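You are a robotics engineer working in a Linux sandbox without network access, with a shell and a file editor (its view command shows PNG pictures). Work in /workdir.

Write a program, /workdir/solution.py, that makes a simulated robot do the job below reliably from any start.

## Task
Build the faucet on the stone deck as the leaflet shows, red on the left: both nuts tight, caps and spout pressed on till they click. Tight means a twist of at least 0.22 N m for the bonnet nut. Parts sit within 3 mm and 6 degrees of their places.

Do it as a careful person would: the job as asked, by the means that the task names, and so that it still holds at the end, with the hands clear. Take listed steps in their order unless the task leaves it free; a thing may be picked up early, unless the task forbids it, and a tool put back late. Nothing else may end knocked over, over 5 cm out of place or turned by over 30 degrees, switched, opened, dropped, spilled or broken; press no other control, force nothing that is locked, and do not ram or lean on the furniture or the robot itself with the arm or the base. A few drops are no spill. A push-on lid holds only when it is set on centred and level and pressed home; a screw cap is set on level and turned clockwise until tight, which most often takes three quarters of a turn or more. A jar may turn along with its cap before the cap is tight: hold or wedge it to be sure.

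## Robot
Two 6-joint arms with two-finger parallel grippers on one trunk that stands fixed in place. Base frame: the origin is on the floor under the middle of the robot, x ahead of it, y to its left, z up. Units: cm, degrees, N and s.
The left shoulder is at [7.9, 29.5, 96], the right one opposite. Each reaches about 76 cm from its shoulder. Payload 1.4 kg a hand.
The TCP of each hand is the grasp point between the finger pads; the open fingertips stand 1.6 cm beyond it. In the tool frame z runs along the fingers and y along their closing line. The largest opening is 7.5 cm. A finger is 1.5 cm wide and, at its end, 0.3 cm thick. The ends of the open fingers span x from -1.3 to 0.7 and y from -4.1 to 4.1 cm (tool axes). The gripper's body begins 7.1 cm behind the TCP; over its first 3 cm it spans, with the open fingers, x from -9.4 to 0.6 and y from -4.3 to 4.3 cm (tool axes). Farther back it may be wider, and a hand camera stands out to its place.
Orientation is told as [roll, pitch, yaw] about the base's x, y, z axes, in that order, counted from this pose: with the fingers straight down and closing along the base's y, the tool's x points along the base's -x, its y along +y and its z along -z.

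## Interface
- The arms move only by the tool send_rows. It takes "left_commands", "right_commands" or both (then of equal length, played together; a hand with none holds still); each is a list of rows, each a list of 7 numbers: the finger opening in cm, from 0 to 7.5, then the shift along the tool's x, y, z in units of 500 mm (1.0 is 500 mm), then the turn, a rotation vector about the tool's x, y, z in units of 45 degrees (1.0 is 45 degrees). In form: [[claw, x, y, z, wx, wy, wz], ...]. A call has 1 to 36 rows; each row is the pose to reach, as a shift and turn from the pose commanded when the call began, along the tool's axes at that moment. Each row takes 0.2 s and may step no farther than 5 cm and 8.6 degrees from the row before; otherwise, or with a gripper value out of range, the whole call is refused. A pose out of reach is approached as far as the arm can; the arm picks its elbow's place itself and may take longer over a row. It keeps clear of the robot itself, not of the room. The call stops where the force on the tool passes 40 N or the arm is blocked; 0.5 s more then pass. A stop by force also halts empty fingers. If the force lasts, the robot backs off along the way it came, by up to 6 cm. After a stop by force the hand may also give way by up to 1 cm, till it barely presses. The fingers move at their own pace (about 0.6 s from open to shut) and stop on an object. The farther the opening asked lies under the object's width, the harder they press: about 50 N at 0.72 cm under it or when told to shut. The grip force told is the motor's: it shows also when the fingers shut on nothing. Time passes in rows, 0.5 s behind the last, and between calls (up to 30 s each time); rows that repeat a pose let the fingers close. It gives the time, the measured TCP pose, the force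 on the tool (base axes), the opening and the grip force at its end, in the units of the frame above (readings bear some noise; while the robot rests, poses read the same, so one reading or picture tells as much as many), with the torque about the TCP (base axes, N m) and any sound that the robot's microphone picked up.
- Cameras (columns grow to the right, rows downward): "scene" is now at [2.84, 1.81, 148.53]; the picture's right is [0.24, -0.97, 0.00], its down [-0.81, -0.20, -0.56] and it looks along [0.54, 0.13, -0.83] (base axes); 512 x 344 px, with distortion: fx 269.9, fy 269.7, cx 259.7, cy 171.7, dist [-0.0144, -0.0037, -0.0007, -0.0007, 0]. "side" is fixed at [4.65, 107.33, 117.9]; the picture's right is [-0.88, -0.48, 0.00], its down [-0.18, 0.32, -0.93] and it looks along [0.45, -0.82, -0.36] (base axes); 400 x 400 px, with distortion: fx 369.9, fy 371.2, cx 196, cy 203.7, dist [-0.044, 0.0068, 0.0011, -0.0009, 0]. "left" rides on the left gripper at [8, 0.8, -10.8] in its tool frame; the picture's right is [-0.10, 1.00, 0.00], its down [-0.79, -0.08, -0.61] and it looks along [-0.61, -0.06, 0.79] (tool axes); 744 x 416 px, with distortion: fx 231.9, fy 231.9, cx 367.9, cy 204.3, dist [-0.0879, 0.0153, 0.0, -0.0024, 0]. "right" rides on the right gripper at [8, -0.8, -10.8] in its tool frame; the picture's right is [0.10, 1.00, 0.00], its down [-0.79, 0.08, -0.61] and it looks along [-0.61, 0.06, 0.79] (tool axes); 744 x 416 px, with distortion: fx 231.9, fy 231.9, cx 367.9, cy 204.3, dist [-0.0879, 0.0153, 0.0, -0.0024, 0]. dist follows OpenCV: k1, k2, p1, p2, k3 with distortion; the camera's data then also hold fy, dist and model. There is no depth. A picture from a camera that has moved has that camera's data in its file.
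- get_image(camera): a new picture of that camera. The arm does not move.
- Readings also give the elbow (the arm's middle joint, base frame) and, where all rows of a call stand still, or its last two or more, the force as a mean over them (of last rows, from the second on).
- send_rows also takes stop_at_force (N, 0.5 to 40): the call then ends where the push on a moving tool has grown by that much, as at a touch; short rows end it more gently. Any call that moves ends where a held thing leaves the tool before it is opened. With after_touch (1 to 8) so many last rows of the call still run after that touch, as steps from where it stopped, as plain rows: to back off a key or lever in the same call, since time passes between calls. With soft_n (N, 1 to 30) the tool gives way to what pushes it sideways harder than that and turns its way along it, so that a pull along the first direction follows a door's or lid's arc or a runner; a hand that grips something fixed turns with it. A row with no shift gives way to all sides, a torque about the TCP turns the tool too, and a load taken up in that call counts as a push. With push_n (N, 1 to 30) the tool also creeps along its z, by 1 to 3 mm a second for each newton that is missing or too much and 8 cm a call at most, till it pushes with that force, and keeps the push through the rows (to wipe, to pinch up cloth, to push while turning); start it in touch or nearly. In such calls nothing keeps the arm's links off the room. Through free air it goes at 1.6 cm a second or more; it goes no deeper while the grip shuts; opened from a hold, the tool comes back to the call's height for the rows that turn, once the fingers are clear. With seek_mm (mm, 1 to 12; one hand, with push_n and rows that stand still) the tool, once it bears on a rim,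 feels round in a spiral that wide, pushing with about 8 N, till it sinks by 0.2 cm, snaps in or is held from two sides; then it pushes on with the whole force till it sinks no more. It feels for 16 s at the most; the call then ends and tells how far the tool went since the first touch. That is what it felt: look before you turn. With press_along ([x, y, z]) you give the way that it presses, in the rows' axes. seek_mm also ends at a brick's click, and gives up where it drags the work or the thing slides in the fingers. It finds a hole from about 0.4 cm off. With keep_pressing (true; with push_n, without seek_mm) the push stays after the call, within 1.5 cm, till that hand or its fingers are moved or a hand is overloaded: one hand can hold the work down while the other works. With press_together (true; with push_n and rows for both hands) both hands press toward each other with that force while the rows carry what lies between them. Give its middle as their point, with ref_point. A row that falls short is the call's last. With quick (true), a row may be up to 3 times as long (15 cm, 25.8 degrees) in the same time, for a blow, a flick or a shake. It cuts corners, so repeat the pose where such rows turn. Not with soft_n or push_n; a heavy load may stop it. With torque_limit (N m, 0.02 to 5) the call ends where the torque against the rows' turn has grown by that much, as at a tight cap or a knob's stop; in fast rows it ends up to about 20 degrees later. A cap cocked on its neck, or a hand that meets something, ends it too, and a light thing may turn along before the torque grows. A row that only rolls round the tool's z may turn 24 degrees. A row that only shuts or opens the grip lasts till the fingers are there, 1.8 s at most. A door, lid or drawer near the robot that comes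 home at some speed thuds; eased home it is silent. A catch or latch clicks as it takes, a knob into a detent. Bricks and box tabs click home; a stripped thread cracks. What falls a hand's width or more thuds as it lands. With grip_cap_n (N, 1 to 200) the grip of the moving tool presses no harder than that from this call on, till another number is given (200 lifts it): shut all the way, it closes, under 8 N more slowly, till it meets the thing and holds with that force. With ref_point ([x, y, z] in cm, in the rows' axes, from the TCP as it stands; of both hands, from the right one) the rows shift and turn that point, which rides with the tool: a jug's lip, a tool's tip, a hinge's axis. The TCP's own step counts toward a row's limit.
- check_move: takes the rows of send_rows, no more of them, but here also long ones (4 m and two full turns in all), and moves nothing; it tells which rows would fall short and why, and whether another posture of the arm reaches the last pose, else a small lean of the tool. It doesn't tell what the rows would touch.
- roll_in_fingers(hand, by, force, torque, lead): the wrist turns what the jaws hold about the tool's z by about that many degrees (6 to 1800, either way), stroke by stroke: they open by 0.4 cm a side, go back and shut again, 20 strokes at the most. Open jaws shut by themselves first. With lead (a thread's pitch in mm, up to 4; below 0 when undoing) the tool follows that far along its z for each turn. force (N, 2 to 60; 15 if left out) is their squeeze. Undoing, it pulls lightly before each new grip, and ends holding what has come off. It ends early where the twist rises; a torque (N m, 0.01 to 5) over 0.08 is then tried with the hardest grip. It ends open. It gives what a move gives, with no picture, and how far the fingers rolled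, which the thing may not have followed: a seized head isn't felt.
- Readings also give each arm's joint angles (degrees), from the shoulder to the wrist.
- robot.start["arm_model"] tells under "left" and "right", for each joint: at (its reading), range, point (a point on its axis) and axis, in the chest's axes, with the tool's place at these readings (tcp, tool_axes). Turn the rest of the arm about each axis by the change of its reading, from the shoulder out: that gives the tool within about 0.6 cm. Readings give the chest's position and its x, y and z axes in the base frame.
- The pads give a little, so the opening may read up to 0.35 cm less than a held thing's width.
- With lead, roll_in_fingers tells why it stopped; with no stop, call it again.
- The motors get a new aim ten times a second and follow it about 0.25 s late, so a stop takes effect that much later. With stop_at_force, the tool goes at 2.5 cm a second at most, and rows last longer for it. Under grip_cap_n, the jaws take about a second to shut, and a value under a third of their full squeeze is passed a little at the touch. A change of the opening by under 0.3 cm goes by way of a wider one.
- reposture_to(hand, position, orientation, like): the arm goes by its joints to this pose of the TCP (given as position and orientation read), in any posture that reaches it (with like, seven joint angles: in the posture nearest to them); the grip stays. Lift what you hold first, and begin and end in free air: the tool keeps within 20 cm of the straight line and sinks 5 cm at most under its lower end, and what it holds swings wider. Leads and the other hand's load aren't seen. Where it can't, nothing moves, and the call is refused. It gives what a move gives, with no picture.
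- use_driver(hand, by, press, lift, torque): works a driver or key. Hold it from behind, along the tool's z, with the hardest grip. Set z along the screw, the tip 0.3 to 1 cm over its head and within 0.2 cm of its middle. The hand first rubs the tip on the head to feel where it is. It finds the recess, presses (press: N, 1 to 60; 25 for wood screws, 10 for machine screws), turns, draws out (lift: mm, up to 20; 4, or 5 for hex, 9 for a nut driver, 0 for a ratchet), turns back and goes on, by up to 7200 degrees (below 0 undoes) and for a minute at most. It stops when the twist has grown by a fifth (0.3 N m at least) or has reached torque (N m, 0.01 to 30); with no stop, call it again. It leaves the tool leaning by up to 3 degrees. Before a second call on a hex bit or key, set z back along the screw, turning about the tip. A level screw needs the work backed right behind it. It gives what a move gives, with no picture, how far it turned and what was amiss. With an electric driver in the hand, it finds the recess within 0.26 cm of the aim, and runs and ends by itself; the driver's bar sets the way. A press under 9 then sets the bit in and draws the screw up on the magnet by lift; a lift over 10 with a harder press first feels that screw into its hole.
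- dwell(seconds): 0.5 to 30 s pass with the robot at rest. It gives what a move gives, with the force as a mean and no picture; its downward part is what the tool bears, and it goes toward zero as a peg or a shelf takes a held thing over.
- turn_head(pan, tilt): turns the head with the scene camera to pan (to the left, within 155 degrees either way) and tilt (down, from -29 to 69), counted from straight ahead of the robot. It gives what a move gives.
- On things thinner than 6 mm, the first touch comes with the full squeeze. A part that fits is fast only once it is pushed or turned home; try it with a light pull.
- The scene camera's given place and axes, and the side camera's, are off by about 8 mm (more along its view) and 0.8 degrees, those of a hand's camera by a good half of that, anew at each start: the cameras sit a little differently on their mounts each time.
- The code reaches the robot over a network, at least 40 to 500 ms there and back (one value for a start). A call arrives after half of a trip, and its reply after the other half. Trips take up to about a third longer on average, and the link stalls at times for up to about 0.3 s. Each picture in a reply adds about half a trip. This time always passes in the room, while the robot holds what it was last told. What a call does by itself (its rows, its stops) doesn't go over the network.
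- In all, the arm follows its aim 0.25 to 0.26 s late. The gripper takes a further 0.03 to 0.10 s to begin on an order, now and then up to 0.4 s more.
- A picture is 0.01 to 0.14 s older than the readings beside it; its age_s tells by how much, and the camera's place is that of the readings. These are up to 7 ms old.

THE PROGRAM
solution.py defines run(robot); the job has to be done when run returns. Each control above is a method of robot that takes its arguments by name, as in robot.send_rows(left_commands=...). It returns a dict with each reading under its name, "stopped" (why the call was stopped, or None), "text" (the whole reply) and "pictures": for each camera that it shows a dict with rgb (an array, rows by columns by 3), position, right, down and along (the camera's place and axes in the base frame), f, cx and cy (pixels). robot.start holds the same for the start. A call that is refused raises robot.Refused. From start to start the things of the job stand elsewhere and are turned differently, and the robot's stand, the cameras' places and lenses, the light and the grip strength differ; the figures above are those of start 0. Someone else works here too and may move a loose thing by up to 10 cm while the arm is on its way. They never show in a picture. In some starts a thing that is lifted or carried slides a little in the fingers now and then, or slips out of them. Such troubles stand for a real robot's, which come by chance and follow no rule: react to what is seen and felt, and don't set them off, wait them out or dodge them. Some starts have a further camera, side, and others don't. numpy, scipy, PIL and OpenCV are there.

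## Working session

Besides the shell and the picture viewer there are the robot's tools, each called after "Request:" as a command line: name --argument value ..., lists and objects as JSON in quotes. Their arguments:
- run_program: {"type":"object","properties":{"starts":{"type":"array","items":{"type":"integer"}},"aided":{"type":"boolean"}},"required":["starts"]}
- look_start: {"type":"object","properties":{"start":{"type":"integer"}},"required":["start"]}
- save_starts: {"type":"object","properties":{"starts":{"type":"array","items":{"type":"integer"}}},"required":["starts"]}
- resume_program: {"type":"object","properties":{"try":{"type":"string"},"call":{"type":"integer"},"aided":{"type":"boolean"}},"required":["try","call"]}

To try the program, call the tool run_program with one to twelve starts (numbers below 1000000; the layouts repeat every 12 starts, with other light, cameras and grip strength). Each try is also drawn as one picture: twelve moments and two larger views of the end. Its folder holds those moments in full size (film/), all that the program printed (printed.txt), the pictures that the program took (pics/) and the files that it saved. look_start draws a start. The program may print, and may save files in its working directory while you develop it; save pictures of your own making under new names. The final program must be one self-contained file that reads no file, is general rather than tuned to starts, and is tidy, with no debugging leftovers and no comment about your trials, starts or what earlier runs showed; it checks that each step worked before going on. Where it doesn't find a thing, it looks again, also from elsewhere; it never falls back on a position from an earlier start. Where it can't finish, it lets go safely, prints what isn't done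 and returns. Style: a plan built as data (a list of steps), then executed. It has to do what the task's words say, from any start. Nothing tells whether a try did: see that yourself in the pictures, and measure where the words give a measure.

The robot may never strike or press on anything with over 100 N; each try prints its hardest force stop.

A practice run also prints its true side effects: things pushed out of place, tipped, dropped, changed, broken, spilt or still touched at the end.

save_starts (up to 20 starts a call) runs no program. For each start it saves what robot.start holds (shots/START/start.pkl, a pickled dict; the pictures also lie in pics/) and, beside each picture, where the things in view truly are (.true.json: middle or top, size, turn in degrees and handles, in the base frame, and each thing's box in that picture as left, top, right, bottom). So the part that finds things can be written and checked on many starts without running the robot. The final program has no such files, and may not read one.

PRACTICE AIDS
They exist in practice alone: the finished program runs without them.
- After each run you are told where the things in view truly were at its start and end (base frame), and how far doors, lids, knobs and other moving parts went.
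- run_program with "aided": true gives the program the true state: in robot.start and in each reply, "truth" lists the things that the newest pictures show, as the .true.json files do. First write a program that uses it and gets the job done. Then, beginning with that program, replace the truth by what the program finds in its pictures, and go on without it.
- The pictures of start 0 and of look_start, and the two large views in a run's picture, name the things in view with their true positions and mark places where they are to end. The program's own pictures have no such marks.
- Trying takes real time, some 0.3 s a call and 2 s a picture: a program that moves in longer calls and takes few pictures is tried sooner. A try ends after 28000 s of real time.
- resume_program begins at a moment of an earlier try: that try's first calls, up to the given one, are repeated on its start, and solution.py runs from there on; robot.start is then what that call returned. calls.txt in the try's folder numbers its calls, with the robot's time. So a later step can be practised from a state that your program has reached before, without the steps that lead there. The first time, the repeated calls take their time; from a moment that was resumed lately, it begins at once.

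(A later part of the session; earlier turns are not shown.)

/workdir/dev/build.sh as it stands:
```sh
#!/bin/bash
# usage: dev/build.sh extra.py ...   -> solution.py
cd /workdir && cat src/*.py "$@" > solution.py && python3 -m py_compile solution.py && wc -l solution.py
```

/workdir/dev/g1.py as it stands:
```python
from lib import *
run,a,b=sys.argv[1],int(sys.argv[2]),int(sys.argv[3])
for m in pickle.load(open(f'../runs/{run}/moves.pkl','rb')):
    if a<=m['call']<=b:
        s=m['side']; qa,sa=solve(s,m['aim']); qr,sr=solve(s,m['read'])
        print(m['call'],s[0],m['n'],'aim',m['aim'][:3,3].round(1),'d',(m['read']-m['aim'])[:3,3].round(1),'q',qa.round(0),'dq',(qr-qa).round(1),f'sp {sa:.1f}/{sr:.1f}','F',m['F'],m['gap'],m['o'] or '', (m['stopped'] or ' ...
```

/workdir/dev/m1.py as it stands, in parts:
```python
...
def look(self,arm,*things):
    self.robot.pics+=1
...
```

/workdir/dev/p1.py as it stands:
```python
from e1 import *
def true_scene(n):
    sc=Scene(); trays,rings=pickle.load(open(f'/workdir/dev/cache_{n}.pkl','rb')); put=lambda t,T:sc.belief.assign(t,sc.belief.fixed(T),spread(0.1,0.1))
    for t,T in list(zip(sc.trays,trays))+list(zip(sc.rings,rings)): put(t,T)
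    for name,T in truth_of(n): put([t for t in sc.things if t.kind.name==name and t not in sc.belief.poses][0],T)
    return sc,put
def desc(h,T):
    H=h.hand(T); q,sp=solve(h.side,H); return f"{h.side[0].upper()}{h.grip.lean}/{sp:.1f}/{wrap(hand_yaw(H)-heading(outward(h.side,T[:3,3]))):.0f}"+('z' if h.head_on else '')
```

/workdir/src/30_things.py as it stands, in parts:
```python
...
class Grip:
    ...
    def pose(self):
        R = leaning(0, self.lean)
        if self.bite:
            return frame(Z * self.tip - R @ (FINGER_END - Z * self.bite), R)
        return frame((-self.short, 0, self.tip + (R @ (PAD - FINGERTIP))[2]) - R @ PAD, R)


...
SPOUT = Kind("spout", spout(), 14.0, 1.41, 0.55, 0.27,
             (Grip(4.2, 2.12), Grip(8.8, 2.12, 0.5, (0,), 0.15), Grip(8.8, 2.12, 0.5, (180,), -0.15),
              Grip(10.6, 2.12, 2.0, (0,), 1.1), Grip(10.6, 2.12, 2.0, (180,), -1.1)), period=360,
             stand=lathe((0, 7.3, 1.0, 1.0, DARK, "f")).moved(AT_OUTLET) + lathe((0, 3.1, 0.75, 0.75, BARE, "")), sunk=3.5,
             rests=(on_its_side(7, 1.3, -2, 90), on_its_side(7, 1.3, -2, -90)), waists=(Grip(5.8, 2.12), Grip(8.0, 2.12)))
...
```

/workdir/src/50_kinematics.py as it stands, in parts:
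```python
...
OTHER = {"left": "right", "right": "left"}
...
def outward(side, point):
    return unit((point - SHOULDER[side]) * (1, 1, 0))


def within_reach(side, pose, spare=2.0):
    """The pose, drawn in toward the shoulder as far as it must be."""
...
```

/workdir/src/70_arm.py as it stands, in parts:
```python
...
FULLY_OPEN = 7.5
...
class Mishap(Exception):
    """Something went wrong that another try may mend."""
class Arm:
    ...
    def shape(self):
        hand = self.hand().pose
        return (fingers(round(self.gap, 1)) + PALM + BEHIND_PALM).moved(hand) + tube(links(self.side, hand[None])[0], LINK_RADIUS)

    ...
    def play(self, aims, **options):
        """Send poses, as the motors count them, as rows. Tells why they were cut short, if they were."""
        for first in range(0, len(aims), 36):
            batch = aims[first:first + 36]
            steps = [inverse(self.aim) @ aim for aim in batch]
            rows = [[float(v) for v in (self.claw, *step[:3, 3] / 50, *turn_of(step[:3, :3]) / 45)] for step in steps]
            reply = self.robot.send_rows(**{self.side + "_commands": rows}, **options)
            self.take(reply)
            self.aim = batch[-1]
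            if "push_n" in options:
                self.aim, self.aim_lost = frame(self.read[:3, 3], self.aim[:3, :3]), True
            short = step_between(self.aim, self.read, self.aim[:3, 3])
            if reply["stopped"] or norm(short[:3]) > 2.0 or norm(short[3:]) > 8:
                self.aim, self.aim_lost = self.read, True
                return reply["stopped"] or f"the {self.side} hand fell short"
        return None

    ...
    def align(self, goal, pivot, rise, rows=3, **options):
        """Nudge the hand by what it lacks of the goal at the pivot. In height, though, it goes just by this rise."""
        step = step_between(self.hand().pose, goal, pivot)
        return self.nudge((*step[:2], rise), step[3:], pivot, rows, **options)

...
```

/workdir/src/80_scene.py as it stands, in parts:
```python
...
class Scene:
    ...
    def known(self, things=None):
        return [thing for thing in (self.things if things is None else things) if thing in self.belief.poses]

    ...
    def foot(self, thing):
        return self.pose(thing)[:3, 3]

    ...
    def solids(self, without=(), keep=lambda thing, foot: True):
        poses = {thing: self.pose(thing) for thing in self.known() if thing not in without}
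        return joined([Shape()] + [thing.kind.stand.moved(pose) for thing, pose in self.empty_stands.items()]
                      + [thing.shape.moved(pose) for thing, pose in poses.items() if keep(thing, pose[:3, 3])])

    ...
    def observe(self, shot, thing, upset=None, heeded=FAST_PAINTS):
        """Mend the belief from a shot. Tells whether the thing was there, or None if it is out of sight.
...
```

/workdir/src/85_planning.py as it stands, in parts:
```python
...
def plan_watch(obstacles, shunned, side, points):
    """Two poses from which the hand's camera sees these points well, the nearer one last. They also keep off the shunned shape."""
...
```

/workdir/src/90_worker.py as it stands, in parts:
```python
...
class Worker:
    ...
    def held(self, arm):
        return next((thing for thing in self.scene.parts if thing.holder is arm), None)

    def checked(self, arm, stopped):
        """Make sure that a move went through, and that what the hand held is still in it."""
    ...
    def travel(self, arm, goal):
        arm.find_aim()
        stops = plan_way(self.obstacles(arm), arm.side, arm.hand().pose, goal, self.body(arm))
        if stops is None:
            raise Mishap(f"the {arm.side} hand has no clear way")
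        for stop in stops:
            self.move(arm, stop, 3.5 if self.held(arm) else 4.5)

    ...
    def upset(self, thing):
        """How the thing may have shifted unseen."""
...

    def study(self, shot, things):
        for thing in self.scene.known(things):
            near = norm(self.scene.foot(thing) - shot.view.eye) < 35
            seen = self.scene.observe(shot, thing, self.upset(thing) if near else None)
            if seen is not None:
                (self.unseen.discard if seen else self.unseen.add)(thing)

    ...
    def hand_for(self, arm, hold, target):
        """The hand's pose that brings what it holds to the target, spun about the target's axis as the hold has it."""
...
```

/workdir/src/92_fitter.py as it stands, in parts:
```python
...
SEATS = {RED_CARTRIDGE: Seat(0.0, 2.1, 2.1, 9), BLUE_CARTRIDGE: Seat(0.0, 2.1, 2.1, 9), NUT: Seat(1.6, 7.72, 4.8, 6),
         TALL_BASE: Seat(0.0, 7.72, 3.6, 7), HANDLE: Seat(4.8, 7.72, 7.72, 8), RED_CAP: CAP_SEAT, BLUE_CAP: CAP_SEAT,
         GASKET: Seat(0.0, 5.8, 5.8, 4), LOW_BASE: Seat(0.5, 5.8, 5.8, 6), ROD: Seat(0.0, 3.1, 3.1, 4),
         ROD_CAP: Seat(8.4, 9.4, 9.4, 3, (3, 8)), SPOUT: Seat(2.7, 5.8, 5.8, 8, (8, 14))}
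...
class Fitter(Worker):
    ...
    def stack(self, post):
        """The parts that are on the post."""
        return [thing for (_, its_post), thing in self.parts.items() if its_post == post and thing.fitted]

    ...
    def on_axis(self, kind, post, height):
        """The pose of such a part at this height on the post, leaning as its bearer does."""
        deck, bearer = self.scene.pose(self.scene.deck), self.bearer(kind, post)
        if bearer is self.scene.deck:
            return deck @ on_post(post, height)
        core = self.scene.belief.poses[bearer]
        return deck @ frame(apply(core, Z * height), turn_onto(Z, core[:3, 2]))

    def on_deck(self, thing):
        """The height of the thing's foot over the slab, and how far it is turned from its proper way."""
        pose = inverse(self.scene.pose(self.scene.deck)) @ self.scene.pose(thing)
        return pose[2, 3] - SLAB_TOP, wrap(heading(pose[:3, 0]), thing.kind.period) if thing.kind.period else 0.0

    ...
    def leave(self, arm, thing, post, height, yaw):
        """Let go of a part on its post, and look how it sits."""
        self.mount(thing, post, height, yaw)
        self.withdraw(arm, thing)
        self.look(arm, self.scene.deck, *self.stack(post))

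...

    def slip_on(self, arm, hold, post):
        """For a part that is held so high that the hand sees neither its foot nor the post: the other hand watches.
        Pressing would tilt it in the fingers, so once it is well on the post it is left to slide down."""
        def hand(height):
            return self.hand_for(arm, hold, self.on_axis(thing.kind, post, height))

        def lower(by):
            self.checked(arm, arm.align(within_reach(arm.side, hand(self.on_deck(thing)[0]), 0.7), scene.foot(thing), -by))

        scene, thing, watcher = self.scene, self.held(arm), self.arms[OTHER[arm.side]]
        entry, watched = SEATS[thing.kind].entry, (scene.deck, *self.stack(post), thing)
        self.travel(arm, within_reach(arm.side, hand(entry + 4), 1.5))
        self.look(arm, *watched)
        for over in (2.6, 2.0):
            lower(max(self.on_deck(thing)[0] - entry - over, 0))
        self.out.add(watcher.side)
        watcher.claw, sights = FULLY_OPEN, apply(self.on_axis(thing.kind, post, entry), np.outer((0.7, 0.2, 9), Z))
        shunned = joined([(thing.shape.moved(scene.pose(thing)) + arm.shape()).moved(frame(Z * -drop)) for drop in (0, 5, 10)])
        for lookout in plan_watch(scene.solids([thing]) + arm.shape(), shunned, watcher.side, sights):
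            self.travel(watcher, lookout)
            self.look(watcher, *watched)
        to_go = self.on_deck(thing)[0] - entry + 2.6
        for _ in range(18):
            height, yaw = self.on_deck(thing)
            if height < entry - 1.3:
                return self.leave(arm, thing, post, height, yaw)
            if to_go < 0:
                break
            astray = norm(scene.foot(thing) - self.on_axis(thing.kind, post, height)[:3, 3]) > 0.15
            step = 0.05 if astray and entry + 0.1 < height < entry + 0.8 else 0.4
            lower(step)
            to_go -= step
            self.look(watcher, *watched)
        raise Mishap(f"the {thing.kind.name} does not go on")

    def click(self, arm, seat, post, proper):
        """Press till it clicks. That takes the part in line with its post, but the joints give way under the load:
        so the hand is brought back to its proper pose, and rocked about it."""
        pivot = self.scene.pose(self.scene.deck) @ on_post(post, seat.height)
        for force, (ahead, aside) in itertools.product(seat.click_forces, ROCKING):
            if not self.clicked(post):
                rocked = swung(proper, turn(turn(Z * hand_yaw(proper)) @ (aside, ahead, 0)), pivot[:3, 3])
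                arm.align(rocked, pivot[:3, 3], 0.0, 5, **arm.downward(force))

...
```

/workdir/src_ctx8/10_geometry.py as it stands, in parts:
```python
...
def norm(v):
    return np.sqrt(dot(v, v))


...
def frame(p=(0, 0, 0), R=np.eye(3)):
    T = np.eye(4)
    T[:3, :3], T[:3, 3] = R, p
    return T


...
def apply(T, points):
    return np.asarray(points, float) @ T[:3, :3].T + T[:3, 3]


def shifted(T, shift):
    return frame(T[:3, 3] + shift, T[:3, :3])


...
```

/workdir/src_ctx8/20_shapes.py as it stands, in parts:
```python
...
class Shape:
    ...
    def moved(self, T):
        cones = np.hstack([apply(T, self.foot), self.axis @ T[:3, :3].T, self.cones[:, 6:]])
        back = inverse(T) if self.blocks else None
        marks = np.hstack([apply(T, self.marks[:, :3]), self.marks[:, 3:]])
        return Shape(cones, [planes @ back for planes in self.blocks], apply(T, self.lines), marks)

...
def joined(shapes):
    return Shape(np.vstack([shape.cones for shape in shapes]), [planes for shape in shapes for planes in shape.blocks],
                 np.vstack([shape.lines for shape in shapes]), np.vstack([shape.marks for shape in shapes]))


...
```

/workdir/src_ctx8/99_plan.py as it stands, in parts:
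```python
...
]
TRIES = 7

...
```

```bash
cd /workdir; python3 - <<'EOF'
import re
p='src/92_fitter.py'; s=open(p).read()
a=s.index('    def slip_on('); b=s.index('    def click(')
s=s[:a]+'''    def slip_on(self, arm, hold, post):
        """For a part that is held so high that the hand sees neither its foot nor the post: the other hand watches.
        A push makes the wrist give way and the foot slide outward. So the foot is aimed a little short, is pushed
        only while it is on that aim, and once it is well on the post it is left to slide down."""
        def short():
            return -0.1 * outward(arm.side, scene.foot(thing))

        def hand(height):
            return shifted(self.hand_for(arm, hold, self.on_axis(thing.kind, post, height)), short())

        def lower(by):
            self.checked(arm, arm.align(within_reach(arm.side, hand(self.on_deck(thing)[0]), 0.7), scene.foot(thing), -by))

        scene, thing, watcher = self.scene, self.held(arm), self.arms[OTHER[arm.side]]
        entry, watched = SEATS[thing.kind].entry, (scene.deck, *self.stack(post), thing)
        self.travel(arm, within_reach(arm.side, hand(entry + 4), 1.5))
        self.look(arm, *watched)
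        for over in (2.6, 2.0):
            lower(max(self.on_deck(thing)[0] - entry - over, 0))
        self.out.add(watcher.side)
        watcher.claw, sights = FULLY_OPEN, apply(self.on_axis(thing.kind, post, entry), np.outer((0.7, 0.2, 9), Z))
        shunned = joined([(thing.shape.moved(scene.pose(thing)) + arm.shape()).moved(frame(Z * -drop)) for drop in (0, 5, 10)])
        for lookout in plan_watch(scene.solids([thing]) + arm.shape(), shunned, watcher.side, sights):
            self.travel(watcher, lookout)
            self.look(watcher, *watched)
        to_go, waits = self.on_deck(thing)[0] - entry + 3.4, 0
        while self.on_deck(thing)[0] > entry - 1.2:
            if to_go < 0:
                raise Mishap(f"the {thing.kind.name} does not go on")
            height = self.on_deck(thing)[0]
            astray = norm(self.on_axis(thing.kind, post, height)[:3, 3] + short() - scene.foot(thing)) > 0.16
            waits = (waits + 1) % 4 if astray and height < entry + 0.8 else 0
            lower(0.4 * (not waits))
            to_go -= 0.4 * (not waits)
            self.look(watcher, *watched)
        self.leave(arm, thing, post, *self.on_deck(thing))

'''+s[b:]
open(p,'w').write(s)
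p='src/70_arm.py'; s=open(p).read()
s=s.replace('norm(short[:3]) > 2.0 or','norm(short[:3]) > 2.8 or'); open(p,'w').write(s)
p='src/90_worker.py'; s=open(p).read()
s=s.replace('''    def study(self, shot, things):
        for thing in self.scene.known(things):
            near = norm(self.scene.foot(thing) - shot.view.eye) < 35
            seen = self.scene.observe(shot, thing, self.upset(thing) if near else None)
''','''    def study(self, shot, things):
        """Only a near shot tells whether a thing has shifted, and a hand sees too little of the spout that it holds."""
        for thing in self.scene.known(things):
            telling = norm(self.scene.foot(thing) - shot.view.eye) < 35 and not (thing.kind is SPOUT and thing.holder is shot.arm)
            seen = self.scene.observe(shot, thing, self.upset(thing) if telling else None)
''')
open(p,'w').write(s)
p='src/99_plan.py'; s=open(p).read()
s=s.replace('TRIES = 7','TRIES = 8'); open(p,'w').write(s)
EOF
cat dev/m1.py | head -70; cat dev/lib.py
```

```text
from p1 import *
class Mock:
    class Refused(Exception): pass
    def __init__(s,n):
        s.start=pickle.load(open(f'/workdir/shots/{n}/start.pkl','rb')); s.r=dict(s.start); s.t=0; s.calls=0; s.pics=0; s.turned=0; s.minspare=9; s.room=(9,)
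    def send_rows(s,left_commands=None,right_commands=None,**o):
        side='left' if left_commands else 'right'; rows=left_commands or right_commands; arm=s.w.arms[side]; prev=np.eye(4); s.calls+=1
        assert 1<=len(rows)<=36
        for r in rows:
            T=frame(np.array(r[1:4])*50,turn(np.array(r[4:])*45)); st=step_between(prev,T,prev[:3,3]); prev=T
            assert norm(st[:3])<=5 and norm(st[3:])<=8.6,st
            q,sp=solve(side,arm.aim@T); s.minspare=min(s.minspare,sp)
            assert ((q>JOINT_RANGE[:,0])&(q<JOINT_RANGE[:,1])).all(),q
        P=arm.aim@T; text=''; stopped=None; th=s.w.held(arm)
        if 'push_n' in o and s.w.holds and not (th and s.w.leg.stop):
            if th: P=shifted(P,Z*(SEATS[th.kind].height+th.kind.raised-s.w.on_deck(th)[0]))
            text='heard: snap'*(o['push_n']>7.5 and (not th or bool(SEATS[th.kind].click_forces)) and s.clicky)
        s.r[side+'_ft_torque']=[0,0,0]
        if 'torque_limit' in o:
            s.turned+=1
            if s.turned%9==0 and o['torque_limit']<0.2: s.r[side+'_ft_torque']=[0,0,0.7]
        s.r[side+'_position']=P[:3,3]; s.r[side+'_orientation']=Rotation.from_matrix(P[:3,:3]@FINGERS_DOWN).as_euler('xyz',degrees=True)
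        s.r[side+'_finger_gap']=rows[-1][0] or (s.w.holds[arm].grip.width-0.1 if arm in s.w.holds else 0); s.t+=0.2*len(rows)+0.8
        return dict(s.r,text=text,stopped=stopped,time=s.t)
    def reposture_to(s,**k): s.t+=1; s.calls+=1; return dict(s.r,text='')
def look(self,arm,*things):
    self.robot.pics+=1
Worker.look=look; Worker.study=lambda *a:None; Scene.calibrate=lambda *a:None
def forget(self,thing): self.last_seen[thing]=self.foot(thing); self.kept=self.pose(thing); thing.holder=None; del self.belief.poses[thing]
Scene.forget=forget
def search(self,thing,post): self.scene.belief.assign(thing,self.scene.belief.fixed(self.scene.kept),spread(.1,.1))
Fitter.search=search
LOG=[]
def wrapm(cls,name,f):
    old=getattr(cls,name); setattr(cls,name,lambda self,*a:(LOG.append(f(self,*a)),old(self,*a))[1])
ab=lambda t:''.join(w[0] for w in t.kind.name.split())
wrapm(Worker,'drag',lambda w,t,h,s:f'{ab(t)} drag {h.side[0]}{h.lean}/{h.roll}/{h.past} {s[:2].round()}')
wrapm(Worker,'set_down',lambda w,a,h,p,r:f'{ab(w.held(a))} relay({w.leg.cost:.0f})')
wrapm(Fitter,'swing',lambda *a:'') if 0 else 0
_pw=plan_watch
def pw(o,wa,side,points):
    r=_pw(o,wa,side,points); e=[points[0]-(p@CAMERA_MOUNT[side])[:3,3] for p in r]; LOG.append('watch '+side[0]+' '+' '.join(f'{norm(v):.0f}@{heading(v):.0f}/{np.degrees(np.arcsin(-v[2]/norm(v))):.0f}' for v in e)); return r
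import lib; lib.plan_watch=pw
wrapm(Fitter,'slip_on',lambda w,a,h,p:f'spout {h.grip.tip} {desc(h,w.on_axis(SPOUT,p,2.7))}')
def mock(seed):
    n=seed%12; rb=Mock(n); f=Fitter(rb); rb.w=f; sc,put=true_scene(n); t0=time.process_time(); rng=np.random.default_rng(seed); k=seed>=12
    G=upright(k*rng.normal(0,1,3)*(.6,.6,0),k*rng.normal(0,1.0)); own=lambda:upright(k*rng.normal(0,1,3)*(.15,.15,.07),k*rng.normal(0,1))
    for a,b in zip(sc.things,f.scene.things):
        if sc.known([a]): f.scene.belief.assign(b,f.scene.belief.fixed(G@sc.pose(a)@own()),spread(0.1,0.1))
    for pan,los in ROUNDS:
        for side in SIDES:
            for b,r,l in los[side]: f.travel(f.employ(side),within_reach(side,polar(side,b,r,98,l)))
    for step in PLAN[1:]+[("stand_clear",)]:
        rb.clicky=len(step)>1 and bool(SEATS[step[1]].click_forces)
        if not carry_out(f,step):
            print("FAILED",step[0]); break
    print(seed,n,f'calls {rb.calls} pics {rb.pics} t {rb.t:.0f} cpu {time.process_time()-t0:.0f} minspare {rb.minspare:.2f}','; '.join(LOG),flush=True); LOG.clear(); return f
if __name__=='__main__':
    for n in map(int,sys.argv[1:]): mock(n)
import glob, pickle, json, time, sys, os
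os.environ['OPENBLAS_NUM_THREADS']='1'
def _load(upto):
    for f in sorted(glob.glob('/workdir/src/*.py')):
        if int(os.path.basename(f)[:2])<=upto: exec(compile(open(f).read(),f,'exec'),globals())
_load(99)
np.set_printoptions(precision=2,suppress=True,linewidth=200)
def overlay(view,ptsets,zoom=4,pad=10,box=None,flip=True,label=None):
    allp=np.vstack(ptsets) if len(ptsets) else None
    if box is None: box=np.r_[allp.min(0)-pad,allp.max(0)+pad]
    x0,y0,x1,y1=[int(v) for v in box]; w,h=view.size
    x0,y0,x1,y1=max(x0,0),max(y0,0),min(x1,w),min(y1,h)
    im=cv2.resize(np.clip(view.exposed()[y0:y1,x0:x1,::-1],0,255).astype(np.uint8),None,fx=zoom,fy=zoom,interpolation=cv2.INTER_CUBIC)
    for P,col in zip(ptsets,[(0,255,0),(255,0,255),(255,255,0),(0,0,255)]*9):
        for u,v in P: cv2.circle(im,(int(round((u-x0+.5)*zoom-.5)),int(round((v-y0+.5)*zoom-.5))),1 if zoom>=3 else 0,col,-1)
    if flip: im=im[::-1,::-1].copy()
    if label: cv2.putText(im,label,(3,14),0,0.45,(0,0,0),3); cv2.putText(im,label,(3,14),0,0.45,(0,255,255),1)
    return im
def pts(view,shape,T,others=None,gap=3.0): return view.project(Sketch(view,shape.moved(T),others or Shape(),gap).points)
def tile(ims,W=1400):
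    rows=[];row=[];w=0
    for im in ims:
        if row and w+im.shape[1]>W: rows.append(row);row=[];w=0
        row.append(im);w+=im.shape[1]
    rows.append(row); out=[]
    W=max(sum(i.shape[1] for i in r) for r in rows)
    for r in rows:
        h=max(i.shape[0] for i in r); x=np.hstack([np.pad(i,((0,h-i.shape[0]),(0,0),(0,0))) for i in r]); out.append(np.pad(x,((0,0),(0,W-x.shape[1]),(0,0))))
    return np.vstack(out)
```

```bash
cd /workdir; dev/build.sh dev/spy.py; cd dev; timeout 500 python3 m1.py 16 2>&1 | tail -3
```

```text
2479 solution.py
16 4 calls 514 pics 125 t 1135 cpu 19 minspare 1.34 spout 10.6 R78/2.9/-41; watch l 33@-16/23 24@-79/27
```

Request:
run_program --starts '[36,37,38,39,40,41]' --aided true

```text
start 36: the program ran to its end; ended at 1184 s after 694 calls; force stops 0; side effects: none; picture: runs/024_start36/film.png
truly, at the start (base frame, cm): faucet deck middle [57.0, 27.3, 80.2], turned -91.0 degrees; red cartridge middle [39.1, 35.2, 77.9], turned -78.0 degrees; tall handle base middle [34.8, 20.5, 76.3], turned -80.0 degrees; cross handle middle [35.1, 43.1, 75.3], turned -15.0 degrees; blue cartridge middle [51.3, -7.4, 78.3], turned 149.0 degrees; tall handle base middle [44.5, 20.8, 76.3], turned -56.0 degrees; cross handle middle [40.8, 3.6, 75.5], turned -77.0 degrees; spout gasket middle [60.0, 63.5, 75.5], turned -90.0 degrees; low spout base middle [50.0, 62.6, 75.4], turned -67.0 degrees; lift rod middle [45.5, -12.5, 79.1], turned -90.0 degrees; bonnet nut middle [52.5, 49.9, 75.3], turned 167.0 degrees; red index cap middle [40.4, 67.5, 75.1], turned -108.0 degrees; bonnet nut middle [53.5, 0.0, 75.3], turned -90.0 degrees; blue index cap middle [37.9, -15.4, 75.1], turned 168.0 degrees; gooseneck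 spout middle [57.3, -12.0, 81.4], turned -90.0 degrees; white rod cap middle [49.6, -22.3, 75.1], turned 43.0 degrees
truly, at the end (base frame, cm): faucet deck middle [57.1, 27.3, 80.2], turned -91.0 degrees; red cartridge middle [56.3, 37.5, 84.5], turned -80.0 degrees; tall handle base middle [55.8, 17.2, 82.9], turned -53.0 degrees; cross handle middle [56.3, 37.5, 86.5], turned -91.0 degrees; blue cartridge middle [55.9, 17.2, 84.5], turned 170.0 degrees; tall handle base middle [56.3, 37.5, 82.9], turned -36.0 degrees; cross handle middle [55.9, 17.2, 86.5], turned -91.0 degrees; spout gasket middle [56.1, 27.3, 80.8], turned -132.0 degrees; low spout base middle [56.2, 27.3, 82.1], turned -108.0 degrees; lift rod middle [60.9, 27.2, 85.3], turned -48.0 degrees; bonnet nut middle [56.3, 37.5, 82.7], turned 90.0 degrees; red index cap middle [56.3, 37.5, 88.4], turned 174.0 degrees; bonnet nut middle [55.8, 17.2, 82.7], turned -77.0 degrees; blue index cap middle [55.9, 17.2, 88.4], turned -113.0 degrees; gooseneck spout middle [51.9, 27.3, 90.3], turned -90.0 degrees; white rod cap middle [60.9, 27.2, 90.1], turned 97.0 degrees
END [] calls 694 t 1183.8 cpu 90

start 37: the program ran to its end; ended at 709 s after 312 calls; force stops 0; side effects: none; picture: runs/024_start37/film.png
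truly, at the start (base frame, cm): faucet deck middle [61.8, 14.6, 80.2], turned -91.0 degrees; red cartridge middle [49.0, 19.3, 77.9], turned -17.0 degrees; tall handle base middle [45.8, 32.9, 76.3], turned -19.0 degrees; cross handle middle [49.2, 44.5, 75.5], turned -125.0 degrees; blue cartridge middle [47.7, 3.7, 77.9], turned -67.0 degrees; tall handle base middle [76.0, -6.3, 76.3], turned 151.0 degrees; cross handle middle [41.4, 19.1, 75.1], turned -104.0 degrees; spout gasket middle [63.6, 56.0, 75.5], turned -91.0 degrees; low spout base middle [41.6, 59.6, 75.4], turned 157.0 degrees; lift rod middle [50.5, -22.5, 79.1], turned -90.0 degrees; bonnet nut middle [56.9, 44.6, 75.3], turned -91.0 degrees; red index cap middle [54.3, 60.1, 75.1], turned 142.0 degrees; bonnet nut middle [52.6, -12.7, 75.3], turned -31.0 degrees; blue index cap middle [44.6, -21.9, 75.1], turned 35.0 degrees; gooseneck spout middle [62.3, -22.0, 81.4], turned -90.0 degrees; white rod cap middle [43.5, -37.3, 75.1], turned -94.0 degrees
truly, at the end (base frame, cm): faucet deck middle [61.8, 14.6, 80.2], turned -91.0 degrees; red cartridge middle [61.1, 24.8, 84.5], turned -13.0 degrees; tall handle base middle [61.0, 24.8, 82.9], turned -30.0 degrees; cross handle middle [49.2, 44.5, 75.5], turned -125.0 degrees; blue cartridge middle [60.6, 4.4, 84.5], turned -58.0 degrees; tall handle base middle [75.4, -13.5, 76.3], turned 154.0 degrees; cross handle middle [41.4, 19.1, 75.1], turned -104.0 degrees; spout gasket middle [63.6, 56.0, 75.5], turned -91.0 degrees; low spout base middle [41.6, 59.6, 75.4], turned 157.0 degrees; lift rod middle [50.1, -25.0, 79.1], turned -94.0 degrees; bonnet nut middle [61.0, 24.7, 82.7], turned -132.0 degrees; red index cap middle [54.3,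 60.1, 75.1], turned 142.0 degrees; bonnet nut middle [60.7, 4.4, 82.7], turned -17.0 degrees; blue index cap middle [44.2, -24.0, 75.1], turned 31.0 degrees; gooseneck spout middle [61.9, -25.2, 81.4], turned -94.0 degrees; white rod cap middle [43.5, -37.3, 75.1], turned -94.0 degrees
END [13] calls 312 t 709.2 cpu 93

start 38: the program ran to its end; ended at 1945 s after 993 calls; force stops 0; side effects: none; picture: runs/024_start38/film.png
truly, at the start (base frame, cm): faucet deck middle [55.0, 16.0, 80.2], turned -90.0 degrees; red cartridge middle [64.7, 32.2, 77.9], turned 164.0 degrees; tall handle base middle [41.6, 47.8, 76.7], turned 19.0 degrees; cross handle middle [41.5, 33.6, 75.1], turned -163.0 degrees; blue cartridge middle [44.5, 15.2, 77.9], turned -170.0 degrees; tall handle base middle [46.3, -10.0, 76.7], turned -90.0 degrees; cross handle middle [36.1, -8.5, 75.5], turned -56.0 degrees; spout gasket middle [59.2, 57.0, 75.5], turned -90.0 degrees; low spout base middle [47.2, 60.2, 75.4], turned 38.0 degrees; lift rod middle [45.5, -22.5, 79.1], turned -90.0 degrees; bonnet nut middle [54.1, 46.2, 75.3], turned 8.0 degrees; red index cap middle [40.8, 59.1, 75.1], turned 105.0 degrees; bonnet nut middle [46.4, -16.6, 75.3], turned -34.0 degrees; blue index cap middle [31.3, -18.3, 74.8], turned 2.0 degrees; gooseneck spout middle [57.3, -22.0, 81.4], turned -90.0 degrees; white rod cap middle [35.2, -23.7, 75.5], turned -110.0 degrees
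truly, at the end (base frame, cm): faucet deck middle [55.0, 16.0, 80.2], turned -90.0 degrees; red cartridge middle [54.1, 26.2, 84.5], turned 143.0 degrees; tall handle base middle [54.0, 26.2, 82.9], turned -16.0 degrees; cross handle middle [54.1, 26.2, 86.5], turned -89.0 degrees; blue cartridge middle [54.0, 5.8, 84.5], turned 176.0 degrees; tall handle base middle [54.0, 5.9, 82.9], turned -68.0 degrees; cross handle middle [53.9, 5.8, 86.5], turned -1.0 degrees; spout gasket middle [54.1, 16.0, 80.8], turned -112.0 degrees; low spout base middle [54.1, 16.0, 82.1], turned -42.0 degrees; lift rod middle [58.8, 16.0, 85.3], turned -47.0 degrees; bonnet nut middle [54.0, 26.1, 82.7], turned -34.0 degrees; red index cap middle [54.1, 26.2, 88.4], turned 66.0 degrees; bonnet nut middle [54.0, 5.8, 82.7], turned -44.0 degrees; blue index cap middle [54.0, 5.8, 88.4], turned 21.0 degrees; gooseneck spout middle [49.9, 16.1, 90.3], turned -91.0 degrees; white rod cap middle [58.8, 16.0, 90.1], turned -98.0 degrees
END [26] calls 993 t 1945.0 cpu 268

start 39: the program ran to its end; ended at 1267 s after 690 calls; force stops 0; side effects: none; picture: runs/024_start39/film.png
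truly, at the start (base frame, cm): faucet deck middle [55.0, 26.0, 80.2], turned -90.0 degrees; red cartridge middle [66.1, 25.4, 77.9], turned 153.0 degrees; tall handle base middle [40.5, 29.5, 76.3], turned 157.0 degrees; cross handle middle [38.4, 59.4, 75.5], turned 149.0 degrees; blue cartridge middle [59.8, -23.0, 77.9], turned 97.0 degrees; tall handle base middle [37.3, 11.4, 76.3], turned 6.0 degrees; cross handle middle [40.8, -26.4, 75.1], turned 37.0 degrees; spout gasket middle [60.0, 63.5, 75.5], turned -90.0 degrees; low spout base middle [43.6, 72.9, 75.1], turned -53.0 degrees; lift rod middle [45.5, -12.5, 79.1], turned -90.0 degrees; bonnet nut middle [49.1, 55.9, 75.3], turned -131.0 degrees; red index cap middle [35.4, 68.4, 75.1], turned 150.0 degrees; bonnet nut middle [56.9, -4.1, 75.3], turned 95.0 degrees; blue index cap middle [46.7, -8.0, 75.1], turned 152.0 degrees; gooseneck spout middle [57.3, -12.0, 81.4], turned -90.0 degrees; white rod cap middle [35.1, -11.5, 75.5], turned -132.0 degrees
truly, at the end (base frame, cm): faucet deck middle [55.0, 26.0, 80.2], turned -90.0 degrees; red cartridge middle [54.1, 36.2, 84.5], turned 174.0 degrees; tall handle base middle [54.1, 36.2, 82.9], turned 169.0 degrees; cross handle middle [54.0, 36.2, 86.5], turned 91.0 degrees; blue cartridge middle [54.0, 15.9, 84.5], turned 120.0 degrees; tall handle base middle [54.1, 15.9, 82.9], turned 26.0 degrees; cross handle middle [54.0, 15.9, 86.5], turned 90.0 degrees; spout gasket middle [54.1, 26.0, 80.8], turned -114.0 degrees; low spout base middle [54.1, 26.0, 82.1], turned -125.0 degrees; bonnet nut middle [54.0, 36.2, 82.7], turned -169.0 degrees; red index cap middle [54.1, 36.2, 88.4], turned 99.0 degrees; bonnet nut middle [54.0, 15.8,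 82.7], turned 58.0 degrees; blue index cap middle [54.0, 15.9, 88.4], turned -177.0 degrees; gooseneck spout middle [49.9, 26.0, 90.3], turned -90.0 degrees; white rod cap middle [58.8, 26.0, 90.1], turned -134.0 degrees; blue valve tray middle [49.2, 58.1, 74.9], turned -91.0 degrees
END [] calls 690 t 1266.5 cpu 98

start 40: the program ran to its end; ended at 1257 s after 718 calls; force stops 0; side effects: none; picture: runs/024_start40/film.png
truly, at the start (base frame, cm): faucet deck middle [56.3, 16.8, 80.2], turned -87.0 degrees; red cartridge middle [70.3, 50.3, 77.9], turned 102.0 degrees; tall handle base middle [42.0, 17.8, 76.3], turned -28.0 degrees; cross handle middle [40.9, 55.2, 75.5], turned 148.0 degrees; blue cartridge middle [70.1, -15.1, 77.9], turned -106.0 degrees; tall handle base middle [32.9, 28.9, 76.3], turned 19.0 degrees; cross handle middle [37.0, 2.3, 75.1], turned -60.0 degrees; spout gasket middle [60.0, 53.5, 75.5], turned -90.0 degrees; low spout base middle [51.9, 56.7, 75.4], turned 141.0 degrees; lift rod middle [45.5, -22.5, 79.1], turned -90.0 degrees; bonnet nut middle [53.1, 46.9, 75.3], turned 126.0 degrees; red index cap middle [40.9, 64.0, 74.8], turned 173.0 degrees; bonnet nut middle [52.2, -16.5, 75.3], turned -135.0 degrees; blue index cap middle [38.5, -18.7, 75.1], turned -90.0 degrees; gooseneck spout middle [57.3, -22.0, 81.4], turned -90.0 degrees; white rod cap middle [34.4, -32.3, 75.1], turned 163.0 degrees
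truly, at the end (base frame, cm): faucet deck middle [56.3, 16.8, 80.2], turned -87.0 degrees; red cartridge middle [54.9, 27.0, 84.5], turned 65.0 degrees; tall handle base middle [55.9, 6.7, 82.9], turned -42.0 degrees; cross handle middle [54.9, 27.0, 86.5], turned 93.0 degrees; blue cartridge middle [55.8, 6.7, 84.5], turned -60.0 degrees; tall handle base middle [54.9, 27.0, 82.9], turned -9.0 degrees; cross handle middle [55.8, 6.7, 86.5], turned 2.0 degrees; spout gasket middle [55.4, 16.8, 80.8], turned -128.0 degrees; low spout base middle [55.4, 16.8, 82.1], turned 71.0 degrees; lift rod middle [60.1, 17.0, 85.3], turned -52.0 degrees; bonnet nut middle [54.8, 26.9, 82.7], turned 83.0 degrees; red index cap middle [54.9, 27.0, 88.4], turned 120.0 degrees; bonnet nut middle [55.8, 6.7, 82.7], turned -137.0 degrees; blue index cap middle [55.8, 6.7, 88.4], turned -57.0 degrees; gooseneck spout middle [51.2, 16.6, 90.3], turned -87.0 degrees; white rod cap middle [60.1, 17.0, 90.1], turned -129.0 degrees
END [] calls 718 t 1257.2 cpu 137

start 41: the program ran to its end; ended at 1531 s after 862 calls; force stops 0; side effects: none; picture: runs/024_start41/film.png
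truly, at the start (base frame, cm): faucet deck middle [50.6, 24.7, 80.2], turned 150.0 degrees; red cartridge middle [63.8, 45.8, 78.3], turned 90.0 degrees; tall handle base middle [46.3, 47.0, 76.7], turned -90.0 degrees; cross handle middle [37.9, 60.1, 75.5], turned -5.0 degrees; blue cartridge middle [64.2, 6.6, 77.9], turned 84.0 degrees; tall handle base middle [39.5, -27.9, 76.3], turned -72.0 degrees; cross handle middle [43.6, -0.7, 75.5], turned -9.0 degrees; spout gasket middle [60.0, 58.5, 75.5], turned -90.0 degrees; low spout base middle [48.6, 58.1, 75.4], turned -61.0 degrees; lift rod middle [45.8, -15.9, 79.1], turned -91.0 degrees; bonnet nut middle [54.4, 48.2, 75.3], turned -62.0 degrees; red index cap middle [50.4, 71.9, 74.8], turned 149.0 degrees; bonnet nut middle [56.8, -0.9, 75.3], turned 99.0 degrees; blue index cap middle [42.7, -10.8, 75.1], turned -179.0 degrees; gooseneck spout middle [57.6, -15.6, 81.4], turned -91.0 degrees; white rod cap middle [31.8, -12.4, 75.1], turned 110.0 degrees
truly, at the end (base frame, cm): faucet deck middle [50.5, 24.7, 80.2], turned 150.0 degrees; red cartridge middle [59.8, 20.5, 84.5], turned 62.0 degrees; tall handle base middle [42.2, 30.8, 82.9], turned -103.0 degrees; cross handle middle [42.2, 30.7, 86.5], turned -30.0 degrees; blue cartridge middle [42.3, 30.7, 84.5], turned 85.0 degrees; tall handle base middle [59.9, 20.5, 82.9], turned -35.0 degrees; cross handle middle [59.9, 20.5, 86.5], turned 58.0 degrees; spout gasket middle [51.0, 25.7, 80.8], turned -68.0 degrees; low spout base middle [51.0, 25.7, 82.1], turned -92.0 degrees; lift rod middle [48.6, 21.5, 85.3], turned -50.0 degrees; bonnet nut middle [42.2, 30.7, 82.7], turned -99.0 degrees; red index cap middle [59.8, 20.5, 88.4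], turned 83.0 degrees; bonnet nut middle [59.8, 20.5, 82.7], turned 126.0 degrees; blue index cap middle [42.3, 30.7, 88.4], turned -131.0 degrees; gooseneck spout middle [53.0, 29.2, 90.3], turned 151.0 degrees; white rod cap middle [48.6, 21.5, 90.1], turned 144.0 degrees
END [] calls 862 t 1530.8 cpu 128
```

```bash
cd /workdir; for s in 36 37 38 39 40 41; do echo "== $s"; grep -E "^(fit|press_home|tighten|square|inspect|find_all|stand_clear|FAILED|CLICKED|END|Traceback|  searched|  drag|  set_down)" runs/024_start$s/trace.txt | cut -c1-200; done
```

```text
== 36
fit spout shank: the spout slipped out of the fingers
  searched[606] spout: truth [([56.8, -11.7, 81.4], 0)] (array([61.63, -9.67, 74.37]), '', 'err [ 0.26 -0.29  0.17] tilt 0/0 yawerr -0')
CLICKED ['hot', 'cold', 'shank', 'guide']
END [] calls 694 t 1183.8 cpu 90
== 37
  drag tall base at [75.76 -4.02 73.9 ] Hook(side='right', lean=74, roll=-50, aside=-7, past=0.4) [-1.68 -8.98  0.  ]
  searched[312] tall base: truth [([61.0, 24.8, 82.9], 0), ([76.0, -6.3, 76.3], 0)] NOT FOUND
fit tall base cold: the right hand has no clear way
  searched[312] tall base: truth [([61.0, 24.8, 82.9], 0), ([76.0, -6.3, 76.3], 0)] NOT FOUND
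fit tall base cold: the right hand has no clear way
  searched[312] tall base: truth [([61.0, 24.8, 82.9], 0), ([76.0, -6.3, 76.3], 0)] NOT FOUND
fit tall base cold: the right hand has no clear way
  searched[312] tall base: truth [([61.0, 24.8, 82.9], 0), ([76.0, -6.3, 76.3], 0)] NOT FOUND
fit tall base cold: the right hand has no clear way
  searched[312] tall base: truth [([61.0, 24.8, 82.9], 0), ([76.0, -6.3, 76.3], 0)] NOT FOUND
fit tall base cold: the right hand has no clear way
  searched[312] tall base: truth [([61.0, 24.8, 82.9], 0), ([76.0, -6.3, 76.3], 0)] NOT FOUND
fit tall base cold: the right hand has no clear way
  searched[312] tall base: truth [([61.0, 24.8, 82.9], 0), ([76.0, -6.3, 76.3], 0)] NOT FOUND
fit tall base cold: the right hand has no clear way
  searched[312] tall base: truth [([61.0, 24.8, 82.9], 0), ([76.0, -6.3, 76.3], 0)] NOT FOUND
fit tall base cold: the right hand has no clear way
FAILED 13
stand_clear: the right hand has no clear way
stand_clear: the right hand has no clear way
stand_clear: the right hand has no clear way
stand_clear: the right hand has no clear way
stand_clear: the right hand has no clear way
stand_clear: the right hand has no clear way
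stand_clear: the right hand has no clear way
stand_clear: the right hand has no clear way
stand_clear: the right hand has no clear way
stand_clear: the right hand has no clear way
stand_clear: the right hand has no clear way
stand_clear: the right hand has no clear way
stand_clear: the right hand has no clear way
stand_clear: the right hand has no clear way
stand_clear: the right hand has no clear way
stand_clear: the right hand has no clear way
CLICKED []
END [13] calls 312 t 709.2 cpu 93
== 38
press_home cross handle hot: the fingers missed the cross handle
  searched[370] cross handle: truth [([59.7, 23.5, 81.7], 180), ([36.1, -8.5, 75.5], 3)] (array([65.46, 22.87, 74.04]), '', 'err [ 6.63 -0.49 -6.37] tilt 180/2 yawerr -20')
press_home cross handle hot: the cross handle is out of reach
  searched[374] cross handle: truth [([59.7, 23.5, 81.7], 180), ([36.1, -8.5, 75.5], 3)] (array([58.66, 23.48, 80.3 ]), '', 'err [-0.11 -0.02 -0.18] tilt 180/5 yawerr 0')
press_home gasket shank: the gasket has moved
press_home gasket shank: the fingers missed the gasket
  searched[555] gasket: truth [([54.2, 16.0, 86.0], 42)] NOT FOUND
press_home gasket shank: cannot find the gasket
  searched[607] gasket: truth [([54.2, 16.0, 86.0], 42)] NOT FOUND
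press_home gasket shank: cannot find the gasket
  searched[659] gasket: truth [([54.2, 16.0, 86.0], 42)] NOT FOUND
press_home gasket shank: cannot find the gasket
  searched[711] gasket: truth [([54.2, 16.0, 86.0], 42)] (array([52.75, 80.22, 74.01]), '', 'err [ -0.65  64.29 -11.63] tilt 42/0')
press_home gasket shank: the gasket is not where it was
  searched[735] gasket: truth [([54.2, 16.0, 86.0], 42)] (array([44.33, 80.55, 73.91]), '', 'err [ -9.07  64.58 -11.82] tilt 42/1')
press_home gasket shank: the gasket is not where it was
  searched[743] gasket: truth [([54.2, 16.0, 86.0], 42)] (array([50.82, 80.16, 74.04]), '', 'err [ -2.58  64.22 -11.62] tilt 42/0')
press_home gasket shank: the gasket is not where it was
FAILED 26
CLICKED ['hot', 'cold', 'shank', 'guide']
END [26] calls 993 t 1945.0 cpu 268
== 39
fit bonnet nut cold: the bonnet nut slipped out of the fingers
  searched[182] bonnet nut: truth [([54.0, 36.2, 82.7], 0), ([57.1, -4.0, 75.3], 0)] (array([55.86, -4.44, 74.31]), '', 'err [ 0.2  -0.12 -0.05] tilt 0/1')
fit bonnet nut cold: the bonnet nut slipped out of the fingers
  searched[202] bonnet nut: truth [([54.0, 36.2, 82.7], 0), ([57.7, -3.1, 75.3], 0)] (array([56.32, -3.64, 74.27]), '', 'err [ 0.06 -0.28 -0.09] tilt 0/1')
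CLICKED ['hot', 'cold', 'shank', 'guide']
END [] calls 690 t 1266.5 cpu 98
== 40
fit cross handle cold: the cross handle has moved
fit cross handle cold: the fingers missed the cross handle
  searched[391] cross handle: truth [([54.9, 27.0, 86.5], 0), ([43.8, 2.0, 75.1], 0)] (array([43.75,  3.44, 73.93]), '', 'err [ 0.02 -0.07  0.02] tilt 0/1 yawerr 2')
CLICKED ['hot', 'cold', 'shank', 'guide']
END [] calls 718 t 1257.2 cpu 137
== 41
square cross handle hot: the fingers missed the cross handle
  searched[402] cross handle: truth [([37.9, 60.1, 75.5], 0), ([56.2, 18.5, 81.7], 0)] (array([57.24, 18.08, 80.45]), '', 'err [-0.05  0.01 -0.09] tilt 0/0 yawerr -0')
square spout shank: the fingers missed the spout
square spout shank: the fingers missed the spout
CLICKED ['hot', 'cold', 'shank', 'guide']
END [] calls 862 t 1530.8 cpu 128
```

```bash
cd /workdir; awk '/STEP 13/,/FAILED/' runs/024_start37/trace.txt | cut -c1-220 | head -14; cd dev; python3 g1.py 024_start37 298 312 | cut -c1-220
```

```text
STEP 13 fit tall base cold call 298 t 652.0 cpu 50
  drag tall base at [75.76 -4.02 73.9 ] Hook(side='right', lean=74, roll=-50, aside=-7, past=0.4) [-1.68 -8.98  0.  ]
    look[303] d:T.57/.60 t:T.58/.57 eh:T.69/.85 tb:T.82 err [-0.09  0.08  0.1 ] tilt 0/1
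    look[305] tb:T.42/.44 err [-0.04  0.1   0.07] tilt 0/1
    crept in 3, miss [ 0.03 -0.01  0.1 ]
    press[309] 2  F [-8.9 -4.   7. ] gap 0.0 foot 
  searched[312] tall base: truth [([61.0, 24.8, 82.9], 0), ([76.0, -6.3, 76.3], 0)] NOT FOUND
fit tall base cold: the right hand has no clear way
  searched[312] tall base: truth [([61.0, 24.8, 82.9], 0), ([76.0, -6.3, 76.3], 0)] NOT FOUND
fit tall base cold: the right hand has no clear way
  searched[312] tall base: truth [([61.0, 24.8, 82.9], 0), ([76.0, -6.3, 76.3], 0)] NOT FOUND
fit tall base cold: the right hand has no clear way
  searched[312] tall base: truth [([61.0, 24.8, 82.9], 0), ([76.0, -6.3, 76.3], 0)] NOT FOUND
fit tall base cold: the right hand has no clear way
299 l 12 aim [ 60.5  24.8 102. ] d [0.1 0.  0.3] q [ 6. 36. 55. 47. 93.  2.] dq [-0.  -0.3  0.2 -0.6  0.  -0.1] sp 3.4/3.4 F [-12.    1.   -4.5] 6.51  
300 l 17 aim [ 25.7  52.1 101.2] d [ 0.2  0.2 -0. ] q [-48.   1.  95.  68.  89.  -2.] dq [ 0.1  0.1 -0.1 -0.6  0.3  0.5] sp 12.5/12.5 F [ 1.6  0.5 -0.6] 6.51  
301 r 30 aim [ 72.3  -7.3 100.8] d [-0.1 -0.2  0.4] q [ 24.  55.  49.   4. 103. -44.] dq [-0.  -0.7  0.8 -0.7  0.6  0.7] sp 2.4/2.5 F [-12.8  -6.4  -1.9] 0.0  
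302 r 13 aim [74.9 -6.4 83.4] d [-0.1 -0.1 -0.2] q [ 24.  77.  45. -15. 102. -44.] dq [-0.  -0.2  0.1  0.7  0.2  0.7] sp 1.9/2.0 F [-10.   -3.    3.9] 0.0  
304 r 12 aim [75.1 -6.8 80.4] d [-0.2  0.  -0.1] q [ 24.  82.  42. -17. 103. -44.] dq [ 0.  -0.6  0.5  1.  -0.   0.7] sp 1.6/1.7 F [-10.6  -4.2   4.6] 0.0  
306 r 2 aim [75.4 -6.7 79.6] d [-0.1  0.1  0.1] q [ 24.  85.  39. -16. 102. -44.] dq [ 0.1 -0.5  0.4  0.5  0.1  0.7] sp 1.2/1.3 F [-14.   -5.    4.8] 0.0  
307 r 2 aim [75.3 -6.7 79. ] d [-0.1  0.   0.1] q [ 24.  86.  39. -17. 102. -44.] dq [ 0.1 -0.7  0.4  1.1  0.1  0.8] sp 1.3/1.3 F [-4.7 -1.4  3.3] 0.0  
308 r 2 aim [75.3 -6.7 78.6] d [-0.2  0.   0. ] q [ 24.  86.  38. -17. 103. -44.] dq [ 0.1 -0.7  0.6  0.8  0.   0.8] sp 1.2/1.2 F [-12.4  -4.7   5.9] 0.0  
309 r 5 aim [75.3 -6.7 78.6] d [ 0.1  0.1 -0.1] q [ 24.  86.  38. -17. 103. -44.] dq [ 0.   0.6 -0.4 -0.9  0.   0.5] sp 1.2/1.2 F [-8.9 -4.   7. ] 0.0 {'push_n': 2, 'press_along': [0.6239273097789169, 0.7271124744282742,
310 r 23 aim [ 73.4 -15.5  78.5] d [ 1.1  1.2 -0.5] q [ 16.  72.  69. -34.  95. -47.] dq [  0.6   7.1  -4.2 -11.9  -1.1  -2.5] sp 5.9/5.1 F [6.  6.1 6.2] 0.0 {'push_n': 2, 'press_along': [0.6285019777657599, 0.7322604336
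312 r 11 aim [ 74.6 -14.1  81.3] d [ 0.1 -0.  -0.1] q [ 17.  74.  68. -45.  94. -49.] dq [-0.1  0.5 -0.3 -0.6 -0.1 -0.1] sp 5.7/5.6 F [ 8.7  2.8 -6.3] 0.0  
```

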